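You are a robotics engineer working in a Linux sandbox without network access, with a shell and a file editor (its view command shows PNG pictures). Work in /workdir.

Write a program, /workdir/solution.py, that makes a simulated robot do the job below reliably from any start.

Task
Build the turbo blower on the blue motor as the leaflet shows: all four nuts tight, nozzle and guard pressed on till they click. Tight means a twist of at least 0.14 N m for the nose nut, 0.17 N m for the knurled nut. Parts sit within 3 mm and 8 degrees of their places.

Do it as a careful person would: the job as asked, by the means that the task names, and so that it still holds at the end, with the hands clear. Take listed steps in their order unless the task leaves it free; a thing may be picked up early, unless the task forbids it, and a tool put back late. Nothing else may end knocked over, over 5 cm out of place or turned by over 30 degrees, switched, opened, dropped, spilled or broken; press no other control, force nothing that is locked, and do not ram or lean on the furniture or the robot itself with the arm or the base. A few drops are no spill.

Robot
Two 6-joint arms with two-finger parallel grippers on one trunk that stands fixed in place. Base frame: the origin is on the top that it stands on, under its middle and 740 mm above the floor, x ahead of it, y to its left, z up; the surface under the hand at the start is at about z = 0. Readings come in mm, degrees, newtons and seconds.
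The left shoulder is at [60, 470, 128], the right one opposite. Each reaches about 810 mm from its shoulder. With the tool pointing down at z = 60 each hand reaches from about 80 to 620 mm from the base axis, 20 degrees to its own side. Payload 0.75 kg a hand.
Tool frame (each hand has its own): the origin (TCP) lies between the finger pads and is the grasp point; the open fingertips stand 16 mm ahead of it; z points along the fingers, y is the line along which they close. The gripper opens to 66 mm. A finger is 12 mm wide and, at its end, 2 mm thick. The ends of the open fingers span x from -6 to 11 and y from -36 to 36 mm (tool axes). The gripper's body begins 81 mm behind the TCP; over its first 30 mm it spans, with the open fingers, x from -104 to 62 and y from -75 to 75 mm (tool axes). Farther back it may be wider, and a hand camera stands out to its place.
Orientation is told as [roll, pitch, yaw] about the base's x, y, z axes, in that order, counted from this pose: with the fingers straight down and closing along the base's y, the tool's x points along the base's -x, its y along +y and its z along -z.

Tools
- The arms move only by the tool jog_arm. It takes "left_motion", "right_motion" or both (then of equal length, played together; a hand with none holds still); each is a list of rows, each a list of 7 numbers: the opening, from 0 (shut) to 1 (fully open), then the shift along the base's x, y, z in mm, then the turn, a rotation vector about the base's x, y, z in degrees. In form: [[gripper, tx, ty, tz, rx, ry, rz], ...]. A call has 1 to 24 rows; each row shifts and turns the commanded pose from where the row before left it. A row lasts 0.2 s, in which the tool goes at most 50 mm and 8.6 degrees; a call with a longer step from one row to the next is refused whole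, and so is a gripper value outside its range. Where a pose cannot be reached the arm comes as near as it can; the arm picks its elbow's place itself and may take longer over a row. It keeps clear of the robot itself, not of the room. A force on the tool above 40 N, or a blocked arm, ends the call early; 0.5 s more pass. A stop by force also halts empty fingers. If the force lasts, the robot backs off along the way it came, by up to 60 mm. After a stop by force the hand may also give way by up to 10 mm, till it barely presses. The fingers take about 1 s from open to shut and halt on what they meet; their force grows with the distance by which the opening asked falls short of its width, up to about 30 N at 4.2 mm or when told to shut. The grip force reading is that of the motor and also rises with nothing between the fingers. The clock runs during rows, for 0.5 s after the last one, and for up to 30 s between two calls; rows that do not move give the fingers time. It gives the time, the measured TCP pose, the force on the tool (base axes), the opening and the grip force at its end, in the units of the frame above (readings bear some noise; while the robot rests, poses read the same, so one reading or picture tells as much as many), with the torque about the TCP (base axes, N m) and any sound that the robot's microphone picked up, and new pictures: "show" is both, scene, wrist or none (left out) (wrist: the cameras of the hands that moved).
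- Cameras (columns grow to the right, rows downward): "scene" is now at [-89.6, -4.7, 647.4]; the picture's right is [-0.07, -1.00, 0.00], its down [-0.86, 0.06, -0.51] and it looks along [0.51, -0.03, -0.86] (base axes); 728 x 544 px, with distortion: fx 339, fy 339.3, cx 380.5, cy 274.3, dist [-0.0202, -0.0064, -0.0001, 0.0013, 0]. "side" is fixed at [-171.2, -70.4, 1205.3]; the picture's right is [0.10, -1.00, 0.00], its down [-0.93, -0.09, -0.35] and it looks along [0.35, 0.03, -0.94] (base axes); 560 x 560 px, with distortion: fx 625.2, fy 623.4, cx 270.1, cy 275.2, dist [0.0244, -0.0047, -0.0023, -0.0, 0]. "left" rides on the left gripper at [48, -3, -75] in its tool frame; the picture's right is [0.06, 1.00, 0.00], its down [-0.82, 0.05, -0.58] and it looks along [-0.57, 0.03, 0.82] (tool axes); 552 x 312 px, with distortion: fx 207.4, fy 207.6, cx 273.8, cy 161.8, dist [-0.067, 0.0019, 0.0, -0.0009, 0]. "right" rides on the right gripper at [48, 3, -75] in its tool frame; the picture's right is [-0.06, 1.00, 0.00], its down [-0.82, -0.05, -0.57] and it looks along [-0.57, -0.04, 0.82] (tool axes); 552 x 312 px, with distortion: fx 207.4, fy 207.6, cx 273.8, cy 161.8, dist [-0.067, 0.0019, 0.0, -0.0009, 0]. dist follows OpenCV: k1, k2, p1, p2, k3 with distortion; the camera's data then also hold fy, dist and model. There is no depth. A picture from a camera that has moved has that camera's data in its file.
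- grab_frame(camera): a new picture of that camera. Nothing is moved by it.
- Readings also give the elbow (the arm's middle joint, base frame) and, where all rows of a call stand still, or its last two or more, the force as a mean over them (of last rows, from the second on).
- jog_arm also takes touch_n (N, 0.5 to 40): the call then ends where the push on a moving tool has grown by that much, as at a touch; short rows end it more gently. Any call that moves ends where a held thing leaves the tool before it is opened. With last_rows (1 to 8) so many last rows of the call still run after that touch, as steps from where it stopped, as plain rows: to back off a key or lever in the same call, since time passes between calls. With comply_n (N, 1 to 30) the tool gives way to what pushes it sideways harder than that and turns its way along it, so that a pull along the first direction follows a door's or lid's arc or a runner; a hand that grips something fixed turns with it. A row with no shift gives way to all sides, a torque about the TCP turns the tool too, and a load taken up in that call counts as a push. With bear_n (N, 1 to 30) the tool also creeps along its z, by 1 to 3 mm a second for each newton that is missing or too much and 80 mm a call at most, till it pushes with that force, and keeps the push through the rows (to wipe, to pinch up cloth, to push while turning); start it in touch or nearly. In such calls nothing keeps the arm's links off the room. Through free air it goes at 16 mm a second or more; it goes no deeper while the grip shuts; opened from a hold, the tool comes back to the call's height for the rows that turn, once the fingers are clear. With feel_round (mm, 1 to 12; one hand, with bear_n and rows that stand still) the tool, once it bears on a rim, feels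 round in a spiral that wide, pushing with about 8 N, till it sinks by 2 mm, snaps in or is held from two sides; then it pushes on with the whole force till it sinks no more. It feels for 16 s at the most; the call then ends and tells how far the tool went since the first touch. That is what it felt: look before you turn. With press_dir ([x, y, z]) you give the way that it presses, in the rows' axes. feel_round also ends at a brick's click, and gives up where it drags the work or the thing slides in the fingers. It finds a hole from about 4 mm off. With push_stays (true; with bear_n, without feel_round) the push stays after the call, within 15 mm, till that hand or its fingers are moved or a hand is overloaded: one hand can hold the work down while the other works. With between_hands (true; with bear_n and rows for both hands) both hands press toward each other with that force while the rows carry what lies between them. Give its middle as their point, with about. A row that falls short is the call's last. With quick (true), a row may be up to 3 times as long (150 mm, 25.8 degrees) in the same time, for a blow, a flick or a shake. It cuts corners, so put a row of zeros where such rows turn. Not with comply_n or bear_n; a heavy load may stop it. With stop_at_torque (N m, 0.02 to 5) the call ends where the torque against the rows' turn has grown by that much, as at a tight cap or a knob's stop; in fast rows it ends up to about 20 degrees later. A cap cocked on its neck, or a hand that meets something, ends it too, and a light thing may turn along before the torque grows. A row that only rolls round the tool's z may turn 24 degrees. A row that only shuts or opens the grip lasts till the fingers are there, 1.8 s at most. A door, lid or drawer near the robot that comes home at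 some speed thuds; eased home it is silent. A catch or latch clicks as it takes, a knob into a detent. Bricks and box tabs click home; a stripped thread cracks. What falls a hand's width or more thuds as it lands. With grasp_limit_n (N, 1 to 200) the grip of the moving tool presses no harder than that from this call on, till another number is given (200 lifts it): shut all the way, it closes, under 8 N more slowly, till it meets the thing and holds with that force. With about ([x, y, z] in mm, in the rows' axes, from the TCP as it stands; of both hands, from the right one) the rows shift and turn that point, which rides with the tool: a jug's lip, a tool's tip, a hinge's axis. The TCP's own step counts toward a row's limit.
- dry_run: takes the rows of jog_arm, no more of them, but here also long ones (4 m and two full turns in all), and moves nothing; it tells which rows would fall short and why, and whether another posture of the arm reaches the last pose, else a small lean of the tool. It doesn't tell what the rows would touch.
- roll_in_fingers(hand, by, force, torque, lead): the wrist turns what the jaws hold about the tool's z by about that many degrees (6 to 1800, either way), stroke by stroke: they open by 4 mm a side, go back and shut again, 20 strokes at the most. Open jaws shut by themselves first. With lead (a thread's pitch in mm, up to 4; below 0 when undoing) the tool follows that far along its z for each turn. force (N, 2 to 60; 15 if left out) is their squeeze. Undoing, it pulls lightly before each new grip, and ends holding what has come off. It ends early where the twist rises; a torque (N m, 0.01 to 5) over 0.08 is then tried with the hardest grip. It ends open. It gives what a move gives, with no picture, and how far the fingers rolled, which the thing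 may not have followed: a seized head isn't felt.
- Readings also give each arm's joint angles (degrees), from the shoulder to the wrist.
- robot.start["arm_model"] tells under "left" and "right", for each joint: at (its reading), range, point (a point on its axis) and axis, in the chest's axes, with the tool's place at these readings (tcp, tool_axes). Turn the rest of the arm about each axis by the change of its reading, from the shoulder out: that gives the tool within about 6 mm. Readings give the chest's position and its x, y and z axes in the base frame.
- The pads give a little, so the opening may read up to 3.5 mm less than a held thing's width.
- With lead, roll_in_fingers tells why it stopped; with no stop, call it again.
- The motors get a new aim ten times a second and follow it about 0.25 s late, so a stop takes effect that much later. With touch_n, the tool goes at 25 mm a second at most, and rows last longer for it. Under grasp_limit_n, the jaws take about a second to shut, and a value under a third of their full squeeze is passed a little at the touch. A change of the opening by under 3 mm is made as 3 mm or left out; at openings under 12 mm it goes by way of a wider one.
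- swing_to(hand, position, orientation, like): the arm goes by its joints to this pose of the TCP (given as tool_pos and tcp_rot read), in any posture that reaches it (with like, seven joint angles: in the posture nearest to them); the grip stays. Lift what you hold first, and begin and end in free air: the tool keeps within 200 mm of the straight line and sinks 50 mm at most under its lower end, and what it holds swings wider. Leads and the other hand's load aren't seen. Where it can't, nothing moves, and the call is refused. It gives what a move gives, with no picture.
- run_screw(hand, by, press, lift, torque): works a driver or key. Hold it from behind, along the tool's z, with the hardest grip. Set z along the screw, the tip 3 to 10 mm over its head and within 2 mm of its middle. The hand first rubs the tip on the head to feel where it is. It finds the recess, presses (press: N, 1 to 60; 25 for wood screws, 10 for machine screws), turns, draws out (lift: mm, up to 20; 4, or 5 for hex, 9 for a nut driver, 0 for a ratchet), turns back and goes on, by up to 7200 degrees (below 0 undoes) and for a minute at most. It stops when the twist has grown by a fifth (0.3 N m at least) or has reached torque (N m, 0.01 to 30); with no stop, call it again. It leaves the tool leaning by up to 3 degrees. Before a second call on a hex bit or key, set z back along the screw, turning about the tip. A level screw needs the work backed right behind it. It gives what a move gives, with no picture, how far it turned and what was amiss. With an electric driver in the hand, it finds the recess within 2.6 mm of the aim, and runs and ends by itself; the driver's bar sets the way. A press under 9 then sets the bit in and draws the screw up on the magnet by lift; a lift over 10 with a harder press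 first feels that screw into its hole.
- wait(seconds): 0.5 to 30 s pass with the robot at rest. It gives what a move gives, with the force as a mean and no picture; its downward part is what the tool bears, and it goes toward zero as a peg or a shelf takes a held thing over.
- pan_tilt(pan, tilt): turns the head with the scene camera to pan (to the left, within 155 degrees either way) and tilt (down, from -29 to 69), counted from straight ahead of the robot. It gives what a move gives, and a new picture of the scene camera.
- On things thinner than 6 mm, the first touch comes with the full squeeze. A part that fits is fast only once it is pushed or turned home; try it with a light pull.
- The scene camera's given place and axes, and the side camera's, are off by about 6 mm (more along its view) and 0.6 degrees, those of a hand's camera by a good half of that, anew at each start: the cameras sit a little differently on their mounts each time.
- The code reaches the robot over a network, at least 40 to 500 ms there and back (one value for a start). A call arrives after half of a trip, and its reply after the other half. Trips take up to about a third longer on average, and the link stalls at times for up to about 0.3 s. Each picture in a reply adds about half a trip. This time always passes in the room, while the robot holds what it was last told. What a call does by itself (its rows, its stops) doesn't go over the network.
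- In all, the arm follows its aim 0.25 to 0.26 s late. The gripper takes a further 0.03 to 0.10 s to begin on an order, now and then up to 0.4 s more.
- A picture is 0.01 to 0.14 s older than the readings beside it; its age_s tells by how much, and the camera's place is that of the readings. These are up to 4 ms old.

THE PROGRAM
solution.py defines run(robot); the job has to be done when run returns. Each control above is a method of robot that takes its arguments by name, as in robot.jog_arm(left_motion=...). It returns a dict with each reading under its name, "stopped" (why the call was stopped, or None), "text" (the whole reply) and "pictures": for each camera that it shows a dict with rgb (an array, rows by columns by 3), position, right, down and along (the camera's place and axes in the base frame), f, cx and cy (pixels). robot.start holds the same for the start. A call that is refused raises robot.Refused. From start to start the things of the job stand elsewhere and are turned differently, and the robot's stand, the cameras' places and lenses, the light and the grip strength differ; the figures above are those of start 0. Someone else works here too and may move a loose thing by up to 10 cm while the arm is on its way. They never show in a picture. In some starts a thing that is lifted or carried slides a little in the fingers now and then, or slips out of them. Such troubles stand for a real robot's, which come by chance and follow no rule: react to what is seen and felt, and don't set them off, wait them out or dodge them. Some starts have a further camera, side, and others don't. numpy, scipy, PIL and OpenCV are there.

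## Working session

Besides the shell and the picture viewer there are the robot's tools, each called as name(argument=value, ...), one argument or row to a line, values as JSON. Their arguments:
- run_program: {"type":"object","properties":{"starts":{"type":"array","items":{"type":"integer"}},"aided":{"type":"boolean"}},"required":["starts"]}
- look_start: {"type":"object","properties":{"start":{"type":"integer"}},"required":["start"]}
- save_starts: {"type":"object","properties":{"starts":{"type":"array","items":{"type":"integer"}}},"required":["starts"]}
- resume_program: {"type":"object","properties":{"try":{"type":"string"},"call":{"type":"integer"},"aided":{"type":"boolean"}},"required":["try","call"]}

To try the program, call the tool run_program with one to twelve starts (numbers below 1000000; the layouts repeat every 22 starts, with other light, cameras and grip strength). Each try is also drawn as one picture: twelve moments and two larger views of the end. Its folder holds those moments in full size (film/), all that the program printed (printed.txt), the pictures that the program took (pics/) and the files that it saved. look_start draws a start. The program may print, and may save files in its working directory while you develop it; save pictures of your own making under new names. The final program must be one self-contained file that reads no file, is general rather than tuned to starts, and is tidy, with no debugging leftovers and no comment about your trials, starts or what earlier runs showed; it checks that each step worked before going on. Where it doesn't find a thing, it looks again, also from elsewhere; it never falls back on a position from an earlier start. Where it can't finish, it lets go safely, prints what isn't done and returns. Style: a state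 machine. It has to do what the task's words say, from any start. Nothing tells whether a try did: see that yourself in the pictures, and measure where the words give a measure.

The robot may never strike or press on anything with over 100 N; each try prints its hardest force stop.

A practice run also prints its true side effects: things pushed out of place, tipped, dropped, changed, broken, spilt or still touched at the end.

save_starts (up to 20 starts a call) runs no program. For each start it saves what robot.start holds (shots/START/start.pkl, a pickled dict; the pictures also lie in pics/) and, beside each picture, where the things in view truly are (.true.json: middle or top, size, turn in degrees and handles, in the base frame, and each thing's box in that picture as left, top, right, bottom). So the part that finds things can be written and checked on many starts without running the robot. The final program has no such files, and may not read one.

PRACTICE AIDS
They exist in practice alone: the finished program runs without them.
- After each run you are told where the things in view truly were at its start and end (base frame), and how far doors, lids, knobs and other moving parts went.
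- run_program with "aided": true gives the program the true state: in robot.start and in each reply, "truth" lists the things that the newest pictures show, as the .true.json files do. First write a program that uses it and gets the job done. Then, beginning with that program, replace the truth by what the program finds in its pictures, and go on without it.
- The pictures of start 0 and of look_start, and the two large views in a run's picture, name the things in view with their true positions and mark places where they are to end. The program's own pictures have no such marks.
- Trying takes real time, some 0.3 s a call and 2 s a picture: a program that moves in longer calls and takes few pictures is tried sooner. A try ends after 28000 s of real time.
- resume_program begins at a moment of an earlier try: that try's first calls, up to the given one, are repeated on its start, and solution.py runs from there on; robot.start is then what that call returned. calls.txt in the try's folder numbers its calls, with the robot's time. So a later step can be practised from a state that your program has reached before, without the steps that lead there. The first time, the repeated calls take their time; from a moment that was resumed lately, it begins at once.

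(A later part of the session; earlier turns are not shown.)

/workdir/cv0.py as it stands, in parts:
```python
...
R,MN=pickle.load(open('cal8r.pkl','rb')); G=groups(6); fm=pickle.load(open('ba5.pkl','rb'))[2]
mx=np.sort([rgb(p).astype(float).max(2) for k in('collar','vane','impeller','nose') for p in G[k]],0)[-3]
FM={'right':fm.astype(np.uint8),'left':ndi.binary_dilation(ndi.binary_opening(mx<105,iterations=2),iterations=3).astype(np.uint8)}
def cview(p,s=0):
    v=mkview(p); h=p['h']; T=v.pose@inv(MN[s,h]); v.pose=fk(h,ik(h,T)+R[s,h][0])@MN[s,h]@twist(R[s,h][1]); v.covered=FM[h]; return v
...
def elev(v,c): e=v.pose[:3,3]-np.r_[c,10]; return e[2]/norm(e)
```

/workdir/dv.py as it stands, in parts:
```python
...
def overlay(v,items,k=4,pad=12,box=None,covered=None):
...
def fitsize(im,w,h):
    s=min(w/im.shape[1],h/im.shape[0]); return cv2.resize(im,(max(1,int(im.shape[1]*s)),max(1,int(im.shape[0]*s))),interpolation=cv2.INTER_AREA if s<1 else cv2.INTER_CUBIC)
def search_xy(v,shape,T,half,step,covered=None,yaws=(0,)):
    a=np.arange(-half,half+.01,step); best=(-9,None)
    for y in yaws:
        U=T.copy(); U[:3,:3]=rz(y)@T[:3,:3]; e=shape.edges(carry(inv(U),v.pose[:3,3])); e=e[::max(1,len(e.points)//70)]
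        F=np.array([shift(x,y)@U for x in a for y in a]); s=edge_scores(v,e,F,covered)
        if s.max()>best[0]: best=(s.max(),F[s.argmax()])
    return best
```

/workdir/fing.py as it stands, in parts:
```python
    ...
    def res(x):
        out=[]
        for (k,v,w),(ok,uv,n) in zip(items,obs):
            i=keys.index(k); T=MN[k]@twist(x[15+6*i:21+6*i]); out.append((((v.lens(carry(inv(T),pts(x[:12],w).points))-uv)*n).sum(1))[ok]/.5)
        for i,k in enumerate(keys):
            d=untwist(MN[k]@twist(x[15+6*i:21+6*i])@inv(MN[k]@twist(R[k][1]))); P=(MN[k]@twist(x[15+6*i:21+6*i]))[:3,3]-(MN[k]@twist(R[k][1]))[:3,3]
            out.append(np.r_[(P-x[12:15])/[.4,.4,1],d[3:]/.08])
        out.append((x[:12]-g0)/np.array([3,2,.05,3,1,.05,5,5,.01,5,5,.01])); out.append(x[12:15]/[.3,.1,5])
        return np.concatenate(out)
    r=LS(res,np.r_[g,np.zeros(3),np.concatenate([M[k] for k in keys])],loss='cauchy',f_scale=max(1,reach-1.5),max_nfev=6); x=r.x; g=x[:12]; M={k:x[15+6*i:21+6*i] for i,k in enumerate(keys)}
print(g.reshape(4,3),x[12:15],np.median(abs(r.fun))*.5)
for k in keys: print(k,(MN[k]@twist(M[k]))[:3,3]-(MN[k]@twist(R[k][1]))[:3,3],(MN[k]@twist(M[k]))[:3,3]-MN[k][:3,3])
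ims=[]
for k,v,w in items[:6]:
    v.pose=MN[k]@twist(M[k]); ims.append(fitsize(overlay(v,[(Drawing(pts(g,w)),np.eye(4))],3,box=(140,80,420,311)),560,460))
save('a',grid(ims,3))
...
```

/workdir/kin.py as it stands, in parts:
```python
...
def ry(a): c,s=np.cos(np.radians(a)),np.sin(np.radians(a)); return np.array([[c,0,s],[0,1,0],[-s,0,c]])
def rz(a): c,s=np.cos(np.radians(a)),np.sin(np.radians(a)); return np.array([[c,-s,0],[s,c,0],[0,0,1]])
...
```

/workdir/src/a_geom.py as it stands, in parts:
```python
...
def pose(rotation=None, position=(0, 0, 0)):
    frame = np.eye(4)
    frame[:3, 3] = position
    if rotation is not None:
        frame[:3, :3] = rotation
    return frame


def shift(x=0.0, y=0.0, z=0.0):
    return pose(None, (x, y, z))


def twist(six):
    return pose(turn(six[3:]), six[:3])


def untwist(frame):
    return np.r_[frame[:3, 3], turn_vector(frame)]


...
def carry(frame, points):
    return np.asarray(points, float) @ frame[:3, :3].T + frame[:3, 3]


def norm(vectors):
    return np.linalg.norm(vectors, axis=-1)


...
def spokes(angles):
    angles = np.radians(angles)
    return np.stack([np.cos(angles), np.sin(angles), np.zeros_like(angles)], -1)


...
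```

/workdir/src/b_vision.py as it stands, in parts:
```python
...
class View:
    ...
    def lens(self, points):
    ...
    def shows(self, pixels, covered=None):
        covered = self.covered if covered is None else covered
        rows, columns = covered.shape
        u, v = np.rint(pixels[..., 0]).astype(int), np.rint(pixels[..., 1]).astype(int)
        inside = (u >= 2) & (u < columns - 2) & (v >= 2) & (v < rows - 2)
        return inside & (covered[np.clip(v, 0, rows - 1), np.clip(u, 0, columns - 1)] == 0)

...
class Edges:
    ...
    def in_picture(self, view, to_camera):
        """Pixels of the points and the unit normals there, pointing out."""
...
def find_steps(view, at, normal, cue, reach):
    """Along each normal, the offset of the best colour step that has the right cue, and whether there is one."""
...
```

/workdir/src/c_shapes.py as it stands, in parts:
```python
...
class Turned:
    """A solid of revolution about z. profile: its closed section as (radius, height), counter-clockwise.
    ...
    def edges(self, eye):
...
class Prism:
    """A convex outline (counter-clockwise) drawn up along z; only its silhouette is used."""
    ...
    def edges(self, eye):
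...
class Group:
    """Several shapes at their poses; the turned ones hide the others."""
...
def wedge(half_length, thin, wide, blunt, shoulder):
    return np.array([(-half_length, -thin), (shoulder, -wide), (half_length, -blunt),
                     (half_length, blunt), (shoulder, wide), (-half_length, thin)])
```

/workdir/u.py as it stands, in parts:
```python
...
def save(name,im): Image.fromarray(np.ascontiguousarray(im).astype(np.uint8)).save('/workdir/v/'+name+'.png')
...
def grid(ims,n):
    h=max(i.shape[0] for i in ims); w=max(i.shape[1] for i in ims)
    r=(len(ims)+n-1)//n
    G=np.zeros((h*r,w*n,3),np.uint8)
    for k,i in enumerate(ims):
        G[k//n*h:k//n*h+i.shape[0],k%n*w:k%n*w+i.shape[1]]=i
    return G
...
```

View /workdir/v/a.png

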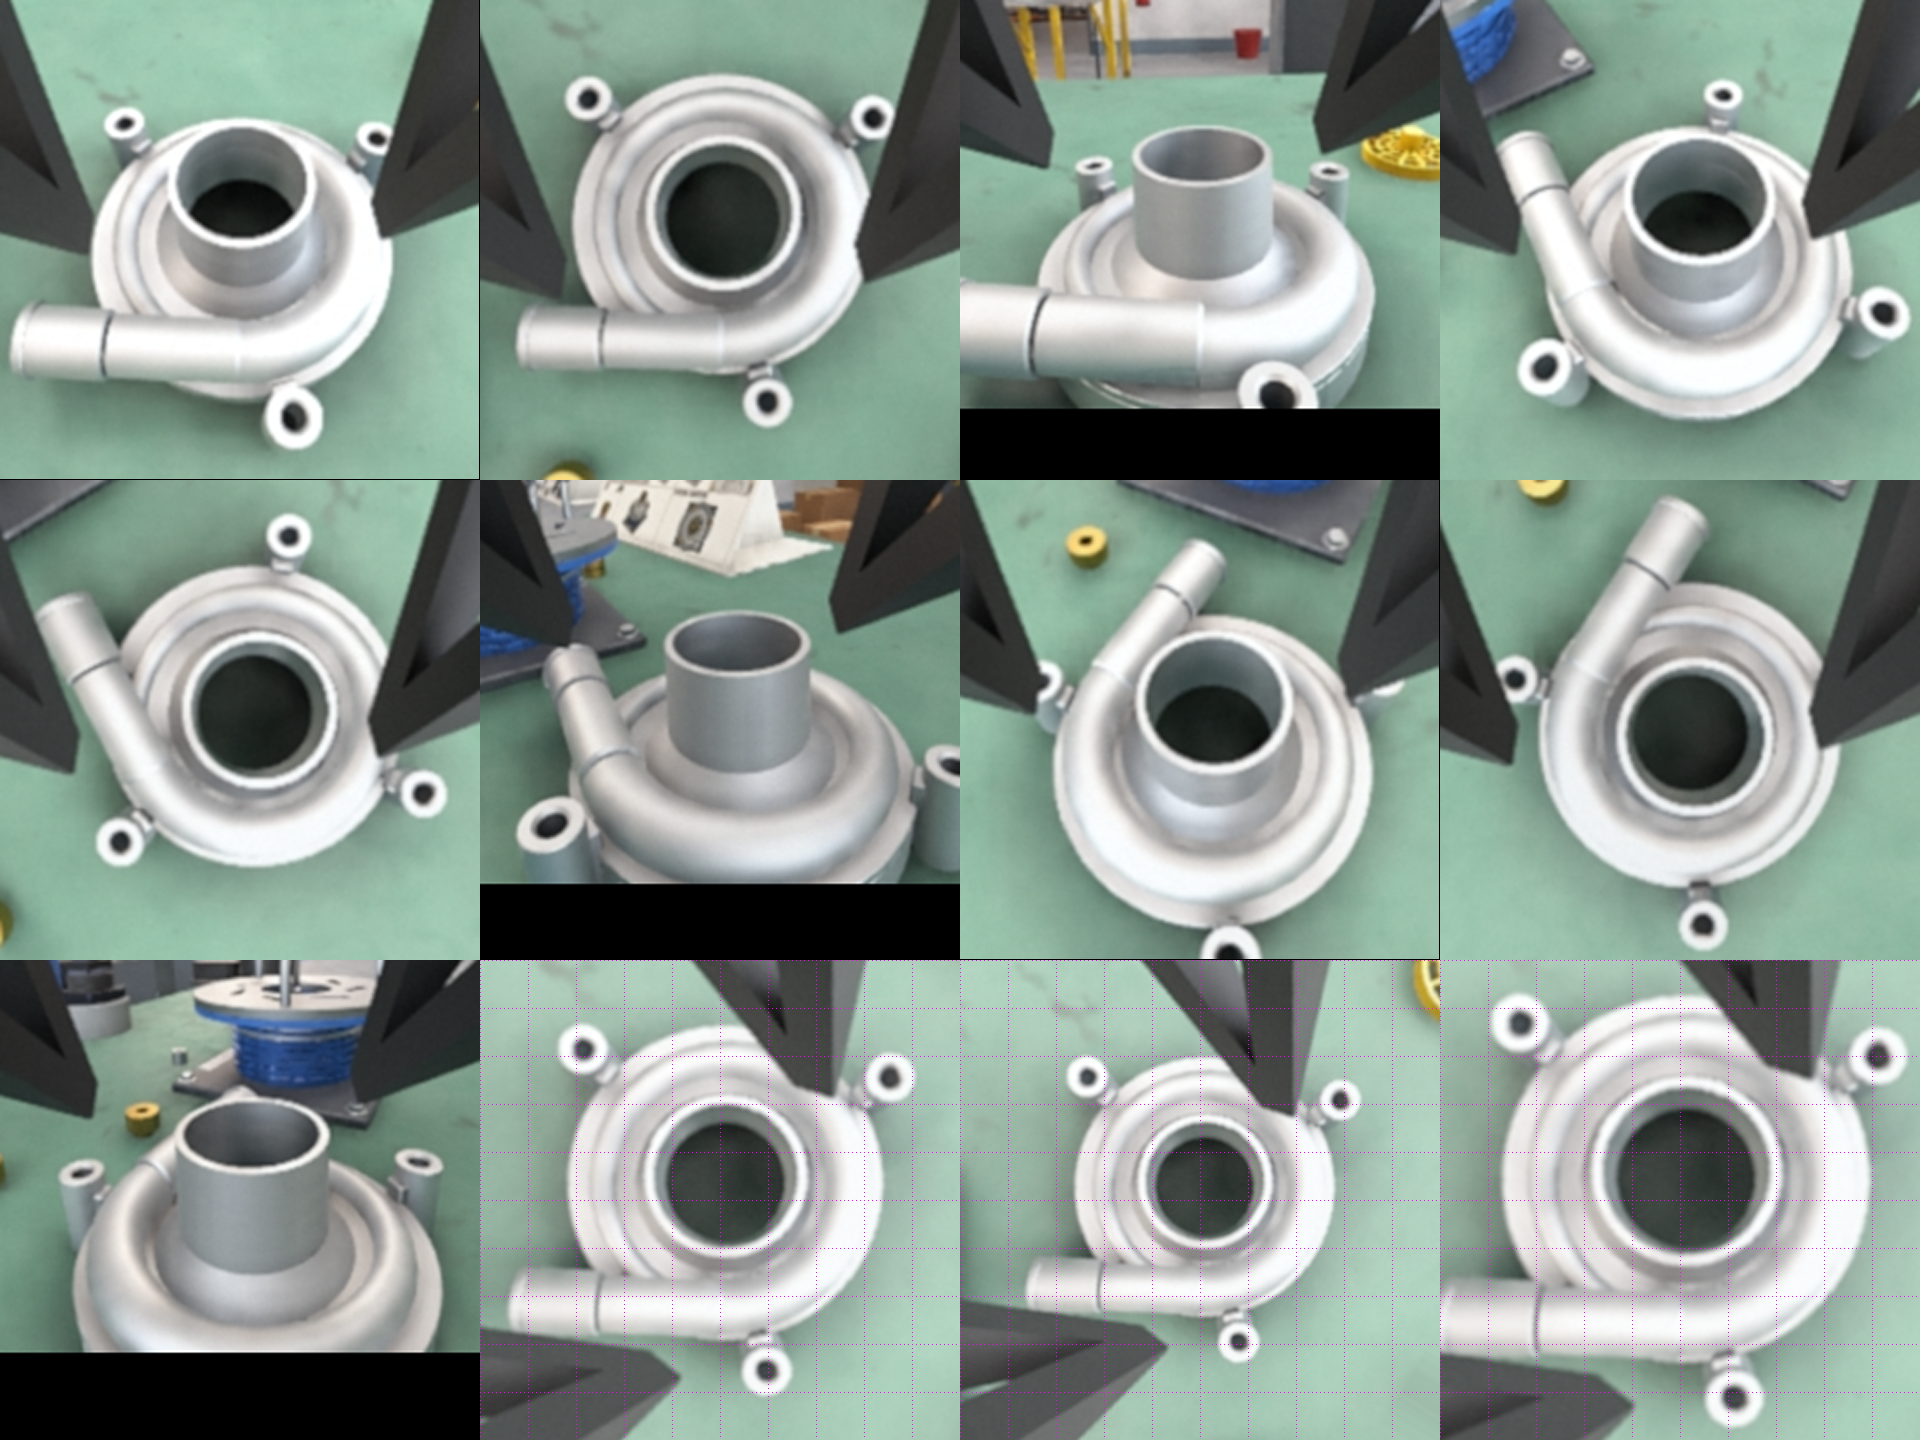

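```bash
cd /workdir; cat > m2.py <<'E'
from cv0 import *
from scipy.spatial import cKDTree
import sys
def casing(Ro,Ri,H,lh,lr,hr,sR,sh,rad):
    body=Turned([(Ri,sh),(sR,0),(sR,sh),(58,40),(Ro,40),(Ro,H),(Ri,H)],[(Ro,H,ANY),(Ri,H,DARK),(sR,sh,GREY,1)],[],2.5)
    lug=Turned([(hr,0),(lr,0),(lr,lh),(hr,lh)],[(lr,lh,ANY),(hr,lh,DARK)])
    return Group([(body,np.eye(4))]+[(lug,shift(*rad*spokes(b))) for b in(35,140,-75)])
def nose(R,k,H): 
    a=np.radians([25,50,70,90]); pr=[(4,0),(R,0),(R,k)]+[((R-.3)*np.cos(t),k+(H-k)*np.sin(t)) for t in a]+[(0,12),(4,12)]
    return Turned(pr,[(R,0,ORANGE,1)],[(i,ORANGE) for i in range(1,6)],1.2)
MK={
 'nut':(lambda R,H,b,n:Turned([(b,0),(8,0),(8,n),(R,n),(R,H),(b,H)],[(R,H,ANY),(R,n,BRASS),(b,H,DARK)],[(3,BRASS)]),[11.8,18,4,4],pose(None,(223,-298,0))),
 'collar':(lambda R,H,b,f,hr:Turned([(b,0),(R,0),(R,f),(hr,f),(hr,H),(b,H)],[(R,0,DARK),(R,f,ANY),(hr,H,ANY),(hr,f,ANY),(b,H,DARK)],[(1,DARK)]),[18,16,6.3,5,11],shift(321,387,-2)),
 'impeller':(lambda R,b,f,hr,H:Turned([(b,0),(R,0),(R,f),(hr,20),(hr,H),(b,H)],[(R,f,GREY),(b,H,DARK),(hr,H,ANY)],[]),[36,4,2.5,7,45],shift(230,233,-2)),
 'guard':(lambda R,f,kr,H:Turned([(0,0),(R,0),(R,f),(kr,f),(kr,H),(0,H)],[(R,0,BRASS),(R,f,BRASS,1),(kr,H,ANY)],[(1,BRASS)]),[32.5,12,7,24],shift(507,-435)),
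 'nozzle':(lambda R,H,ri:Turned([(21,0),(24,0),(24,10),(R-3,10),(R,H),(ri,H)],[(R,H,DARK,1),(ri,H,DARK)],[]),[31.5,36,28],shift(249,-447)),
 'vane':(lambda H,t,w,L:Prism(wedge(L,t,w,3,L-2.5),0,H,ORANGE),[24,1.4,4.4,15],pose(rz(115),(317,266,-2))),
 'casing':(casing,[28,25,70,34,10,4.3,68,24,80],pose(rz(-93),(388,-277,0))),
 'sleeve':(lambda R,H,b:Turned([(b,0),(R,0),(R,H),(b,H)],[(R,H,ANY),(R,0,ANY),(b,H,DARK)],[(1,ANY)]),[8,15,4],shift(196,-67)),
 'nose':(nose,[10,15,26.5],pose(rz(-84+90)@ry(90),(131,197,8))@shift(0,0,-13)),
}
ims=[]
for name in sys.argv[1:]:
    mk,g,T0=MK[name]; g=np.array(g,float); V=[cview(p) for p in G[name][:9 if name!='sleeve' else 2]]
    if name=='vane': V=V[:6]
    v=max(V,key=lambda v:elev(v,T0[:2,3])); c=T0@shift(0,0,13*(name=='nose'))
    best=max([search_xy(v,mk(*g),shift(*c[:3,3])@pose(rz(y))@shift(*-c[:3,3])@T0,7,1) for y in({'vane':(0,180),'nose':(0,90,180,270)}.get(name,(0,)))],key=lambda a:a[0]); T0=best[1]
    x=np.r_[g,np.zeros(6+6*len(V))]; n=len(g)
    W=lambda x,i:shift(*x[n+6+6*i:n+9+6*i])@T0@twist(x[n:n+6])@twist(np.r_[0,0,0,x[n+9+6*i:n+12+6*i]])
    for Rr in (6,5,4,3,3,2,2,1.5):
        obs=[]
        for i,v in enumerate(V):
            tc=inv(v.pose)@W(x,i); eye=inv(tc)[:3,3]; e=mk(*x[:n]).edges(eye); at,nn=e.in_picture(v,tc); o,f=find_steps(v,at,nn,e.cue,Rr); ok=f&v.shows(at)
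            P0=e.points[ok]; D=[]
            for k in range(n):
                e2=mk(*(x[:n]+.02*np.eye(n)[k])).edges(eye); j=cKDTree(e2.points).query(P0)[1]; d=e2.points[j]-P0; d-=(d*e2.along[j]).sum(1)[:,None]*e2.along[j]; d[norm(d)>.1]=0; D.append(d/.02)
            obs.append(((at+o[:,None]*nn)[ok],nn[ok],P0,np.array(D)))
        g=x[:n].copy()
        def res(x):
            out=[((v.lens(carry(inv(v.pose)@W(x,i),P0+np.einsum('k,knj->nj',x[:n]-g,D)))-uv)*nn).sum(1) for i,(v,(uv,nn,P0,D)) in enumerate(zip(V,obs))]
            return np.concatenate(out+[(x[n+6:].reshape(-1,6)/[.7,.7,.7,.2,.2,.2]).ravel()*.5,x[n:n+6]*[.01,.01,.01,1,1,.01] if name!='nose' else x[n:n+6]*.01])
        x,r=gn(res,x,scale=max(.6,Rr/2),iters=2,eps=.01)
    print(name,x[:n],np.median(abs(r)).round(2),untwist(T0@twist(x[n:n+6])),np.std(x[n+6:].reshape(-1,6),0))
    o=np.argsort([elev(v,T0[:2,3]) for v in V]); ims+=[fitsize(overlay(V[i],[(mk(*x[:n]),W(x,i))],6,6),300,300) for i in (o[0],o[-1])]
save('a',grid(ims,6))
E
python m2.py nut collar impeller guard nozzle vane casing sleeve nose
```

```text
nut [11.16 23.16  3.9  10.67] 0.59 [ 223.42 -298.04   -5.35    0.06   -0.44  -43.54] [0.16 0.12 0.18 0.01 0.02 0.01]
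collar [-1.97 22.27 -1.67 11.45 -1.61] 0.24 [318.02 388.6   -9.23   0.03   0.24  -0.95] [0.42 0.82 0.58 0.03 0.05 0.  ]
impeller [44.08  3.5  13.34  6.37 51.75] 0.34 [226.36 235.88  -8.03   0.6    0.04 -20.06] [0.43 0.38 0.27 0.01 0.02 0.  ]
guard [33.84  5.57  7.94 22.49] 1.03 [ 514.36 -434.16    0.18    2.57    0.12   39.83] [0.76 0.25 0.99 0.1  0.32 0.02]
nozzle [-40.26 -42.76  43.87] 0.0 [ 256.   -453.      0.     -0.      0.      0.04] [0. 0. 0. 0. 0. 0.]Traceback (most recent call last):
  File "/workdir/m2.py", line 44, in <module>
    o=np.argsort([elev(v,T0[:2,3]) for v in V]); ims+=[fitsize(overlay(V[i],[(mk(*x[:n]),W(x,i))],6,6),300,300) for i in (o[0],o[-1])]
                                                               ~~~~~~~^^^^^^^^^^^^^^^^^^^^^^^^^^^^^^^^
  File "/workdir/dv.py", line 14, in overlay
    A=np.vstack(A); box=[*(A.min(0)-pad),*(A.max(0)+pad)]
                           ~~~~~^^^
    return umr_minimum(a, axis, None, out, keepdims, initial, where)
ValueError: zero-size array to reduction operation minimum which has no identity
```

View /workdir/v/a.png

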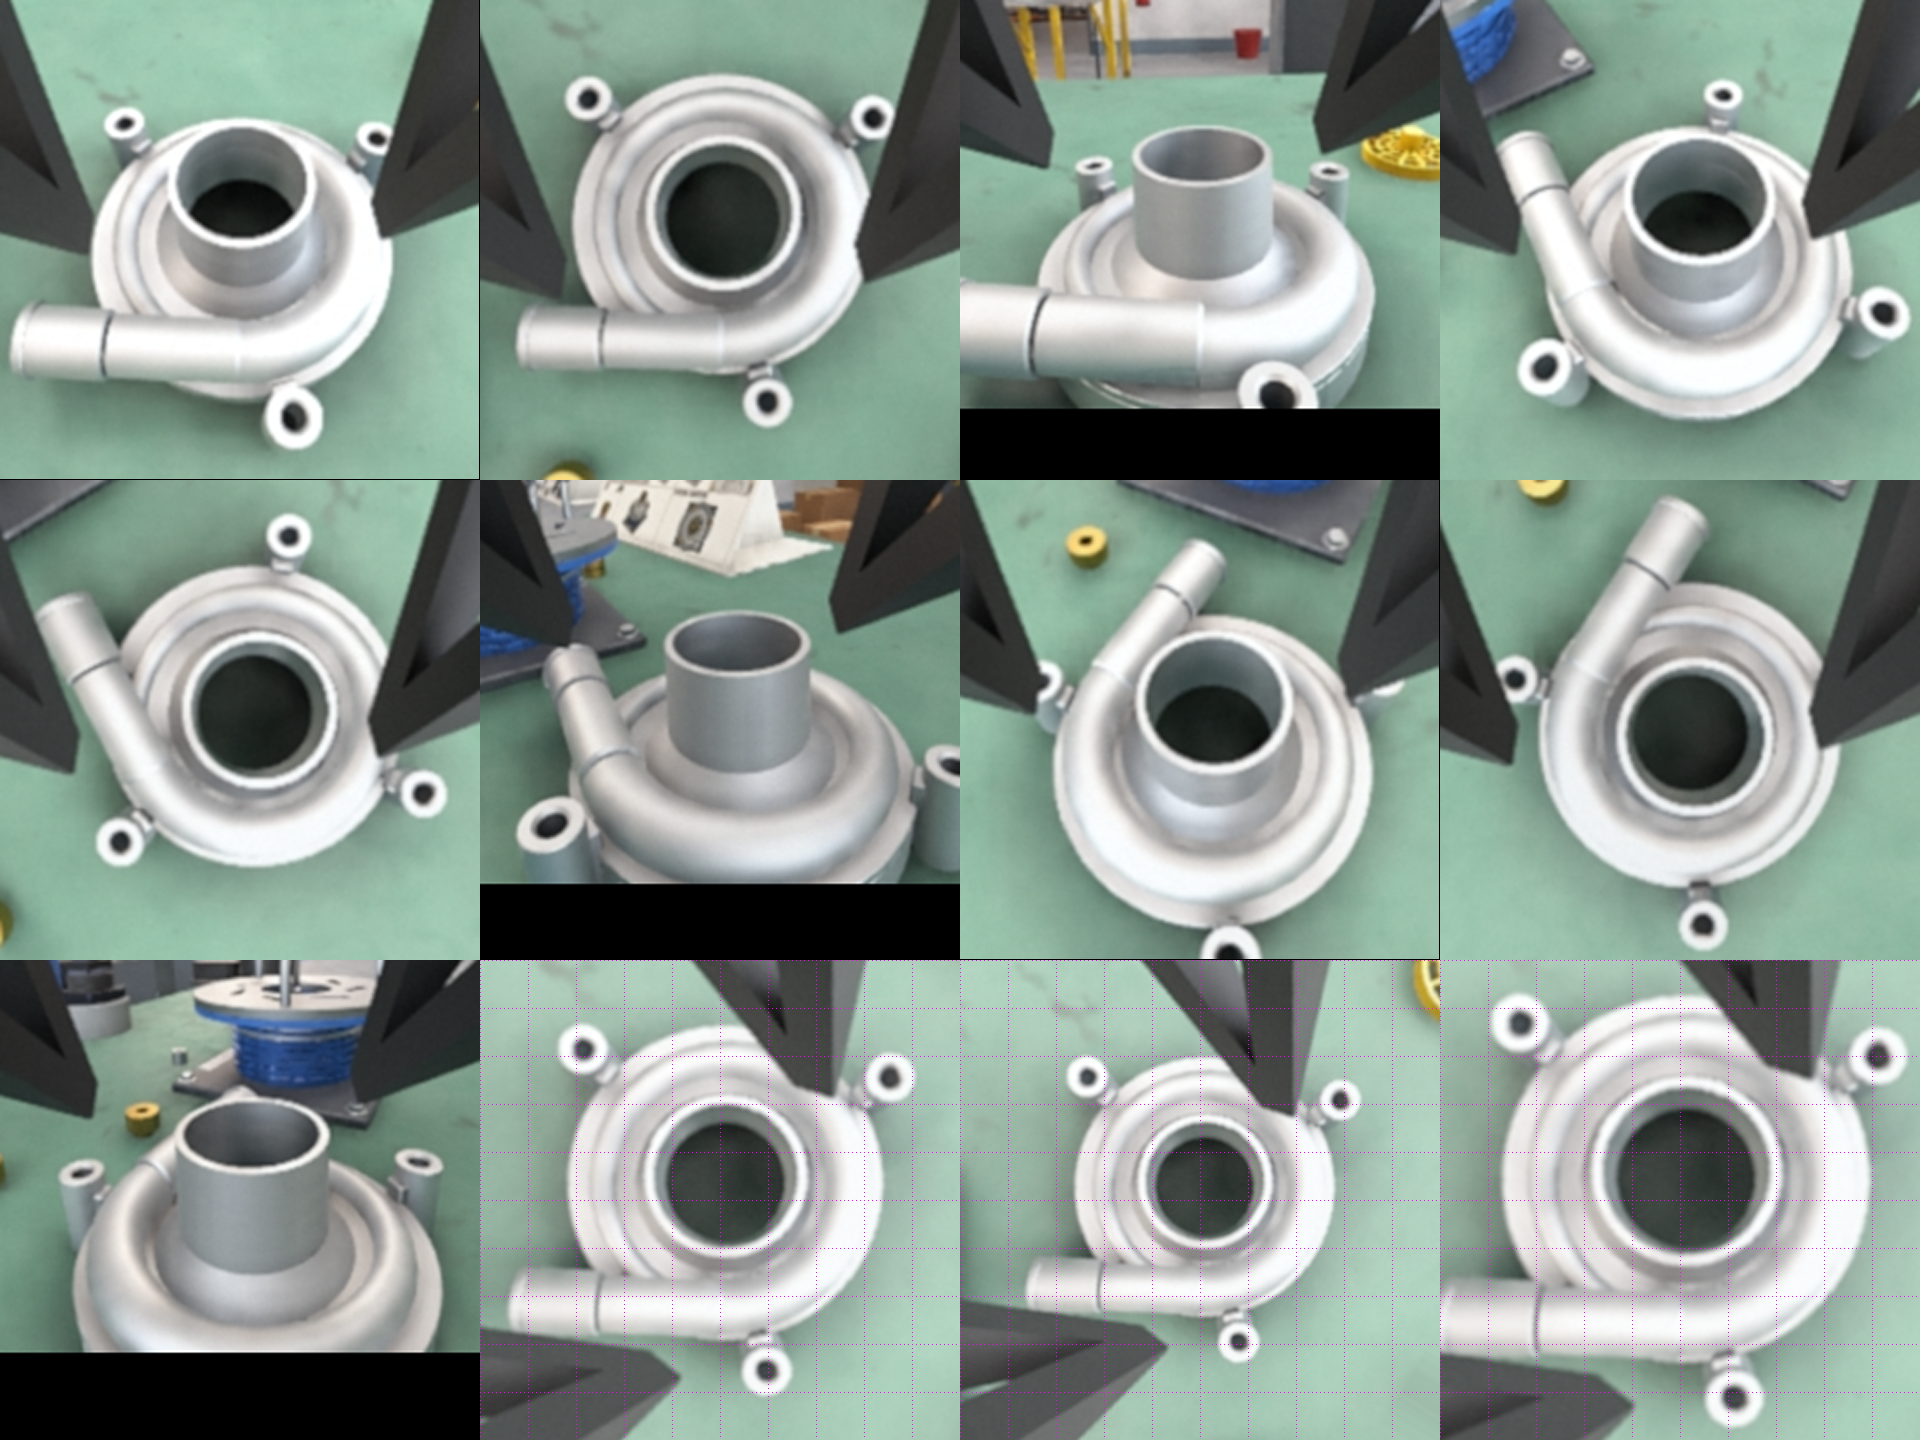

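```bash
cd /workdir; python - <<'E'
s=open('m2.py').read()
s=s.replace("+.02*np.eye","+.001*np.eye").replace("d[norm(d)>.1]=0; D.append(d/.02)","d[norm(d)>.003]=0; D.append(d/.001)")
a=s.index("            return np.concatenate(out+"); b=s.index("    print(name")
s=s[:a]+"""            return np.concatenate(out)
        sig=np.r_[np.full(n,1.5),5,5,3 if name in('collar','impeller','vane','nose') else .7,*([.2,.2,3] if name!='nose' else [5,.5,.1]),np.tile([.7,.7,.7,.2,.2,.2],len(V))]; x0=np.r_[MK[name][1],np.zeros(len(x)-n)]
        r=res(x); J=np.array([(res(x+.01*e)-r)/.01 for e in np.eye(len(x))]).T; d=0*x
        for wd in np.linspace(Rr,.4*Rr,4):
            w=1/(1+((r+J@d)/wd)**2)**2/.7**2; d=-np.linalg.solve(J.T@(J*w[:,None])+np.diag(sig**-2.),J.T@(w*r)+(x-x0)/sig**2)
        x=x+d
"""+s[b:]
s=s.replace("T0[:2,3])); c=","T0[:2,3])); c=").replace("@T0,7,1)","@T0,9,1)").replace("shift(507,-435)","shift(511,-435)").replace("(6,5,4,3,3,2,2,1.5)","(4,4,3,3,2,2,1.5,1.5)").replace("[32.5,12,7,24]","[32.5,10,7.5,23]").replace("[31.5,36,28],shift(249,-447)","[31.5,33,28],shift(252,-447)")
open('m2.py','w').write(s)
E
python m2.py nut collar impeller guard nozzle vane casing sleeve nose
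```

```text
nut [11.74 17.46  4.06  4.95] 0.17 [ 223.15 -297.92    0.09   -0.03   -0.03    0.  ] [0.13 0.12 0.23 0.01 0.02 0.  ]
collar [18.33 14.98  6.48  5.17 10.84] 0.24 [317.26 389.31  -0.02   0.1   -0.09  -0.  ] [0.41 0.6  0.28 0.04 0.01 0.  ]
impeller [36.3   3.66  4.35  7.04 43.67] 0.21 [226.6  235.     0.05   0.27  -0.     0.01] [0.22 0.59 0.27 0.07 0.06 0.  ]
guard [33.61  6.7   8.08 22.39] 0.41 [ 515.09 -434.46    0.25    0.3     0.13   -0.08] [0.74 0.16 0.82 0.05 0.11 0.  ]
nozzle [29.71 34.6  29.71] 0.09 [ 255.82 -450.93    0.34   -0.28   -0.03   -0.08] [0.13 0.37 0.13 0.13 0.02 0.  ]
vane [23.03  1.17  4.35 14.96] 0.18 [313.25 268.17   0.99  -0.07  -0.02 115.55] [0.57 0.37 0.24 0.03 0.02 0.04]
casing [28.06 24.61 69.65 37.2   9.96  4.51 69.85 20.59 79.87] 0.14 [ 388.12 -277.59   -0.12   -0.16   -0.06  -92.85] [0.14 0.27 0.09 0.04 0.07 0.04]
sleeve [ 8.   13.72  3.59] 0.23 [194.98 -66.23  -0.12   0.04  -0.01   0.  ] [0.24 0.51 0.19 0.01 0.01 0.  ]
nose [ 9.95 11.02 26.42] 0.22 [126.38 210.2    9.02  64.35  72.19 -64.46] [0.13 0.59 0.28 0.01 0.03 0.  ]
```

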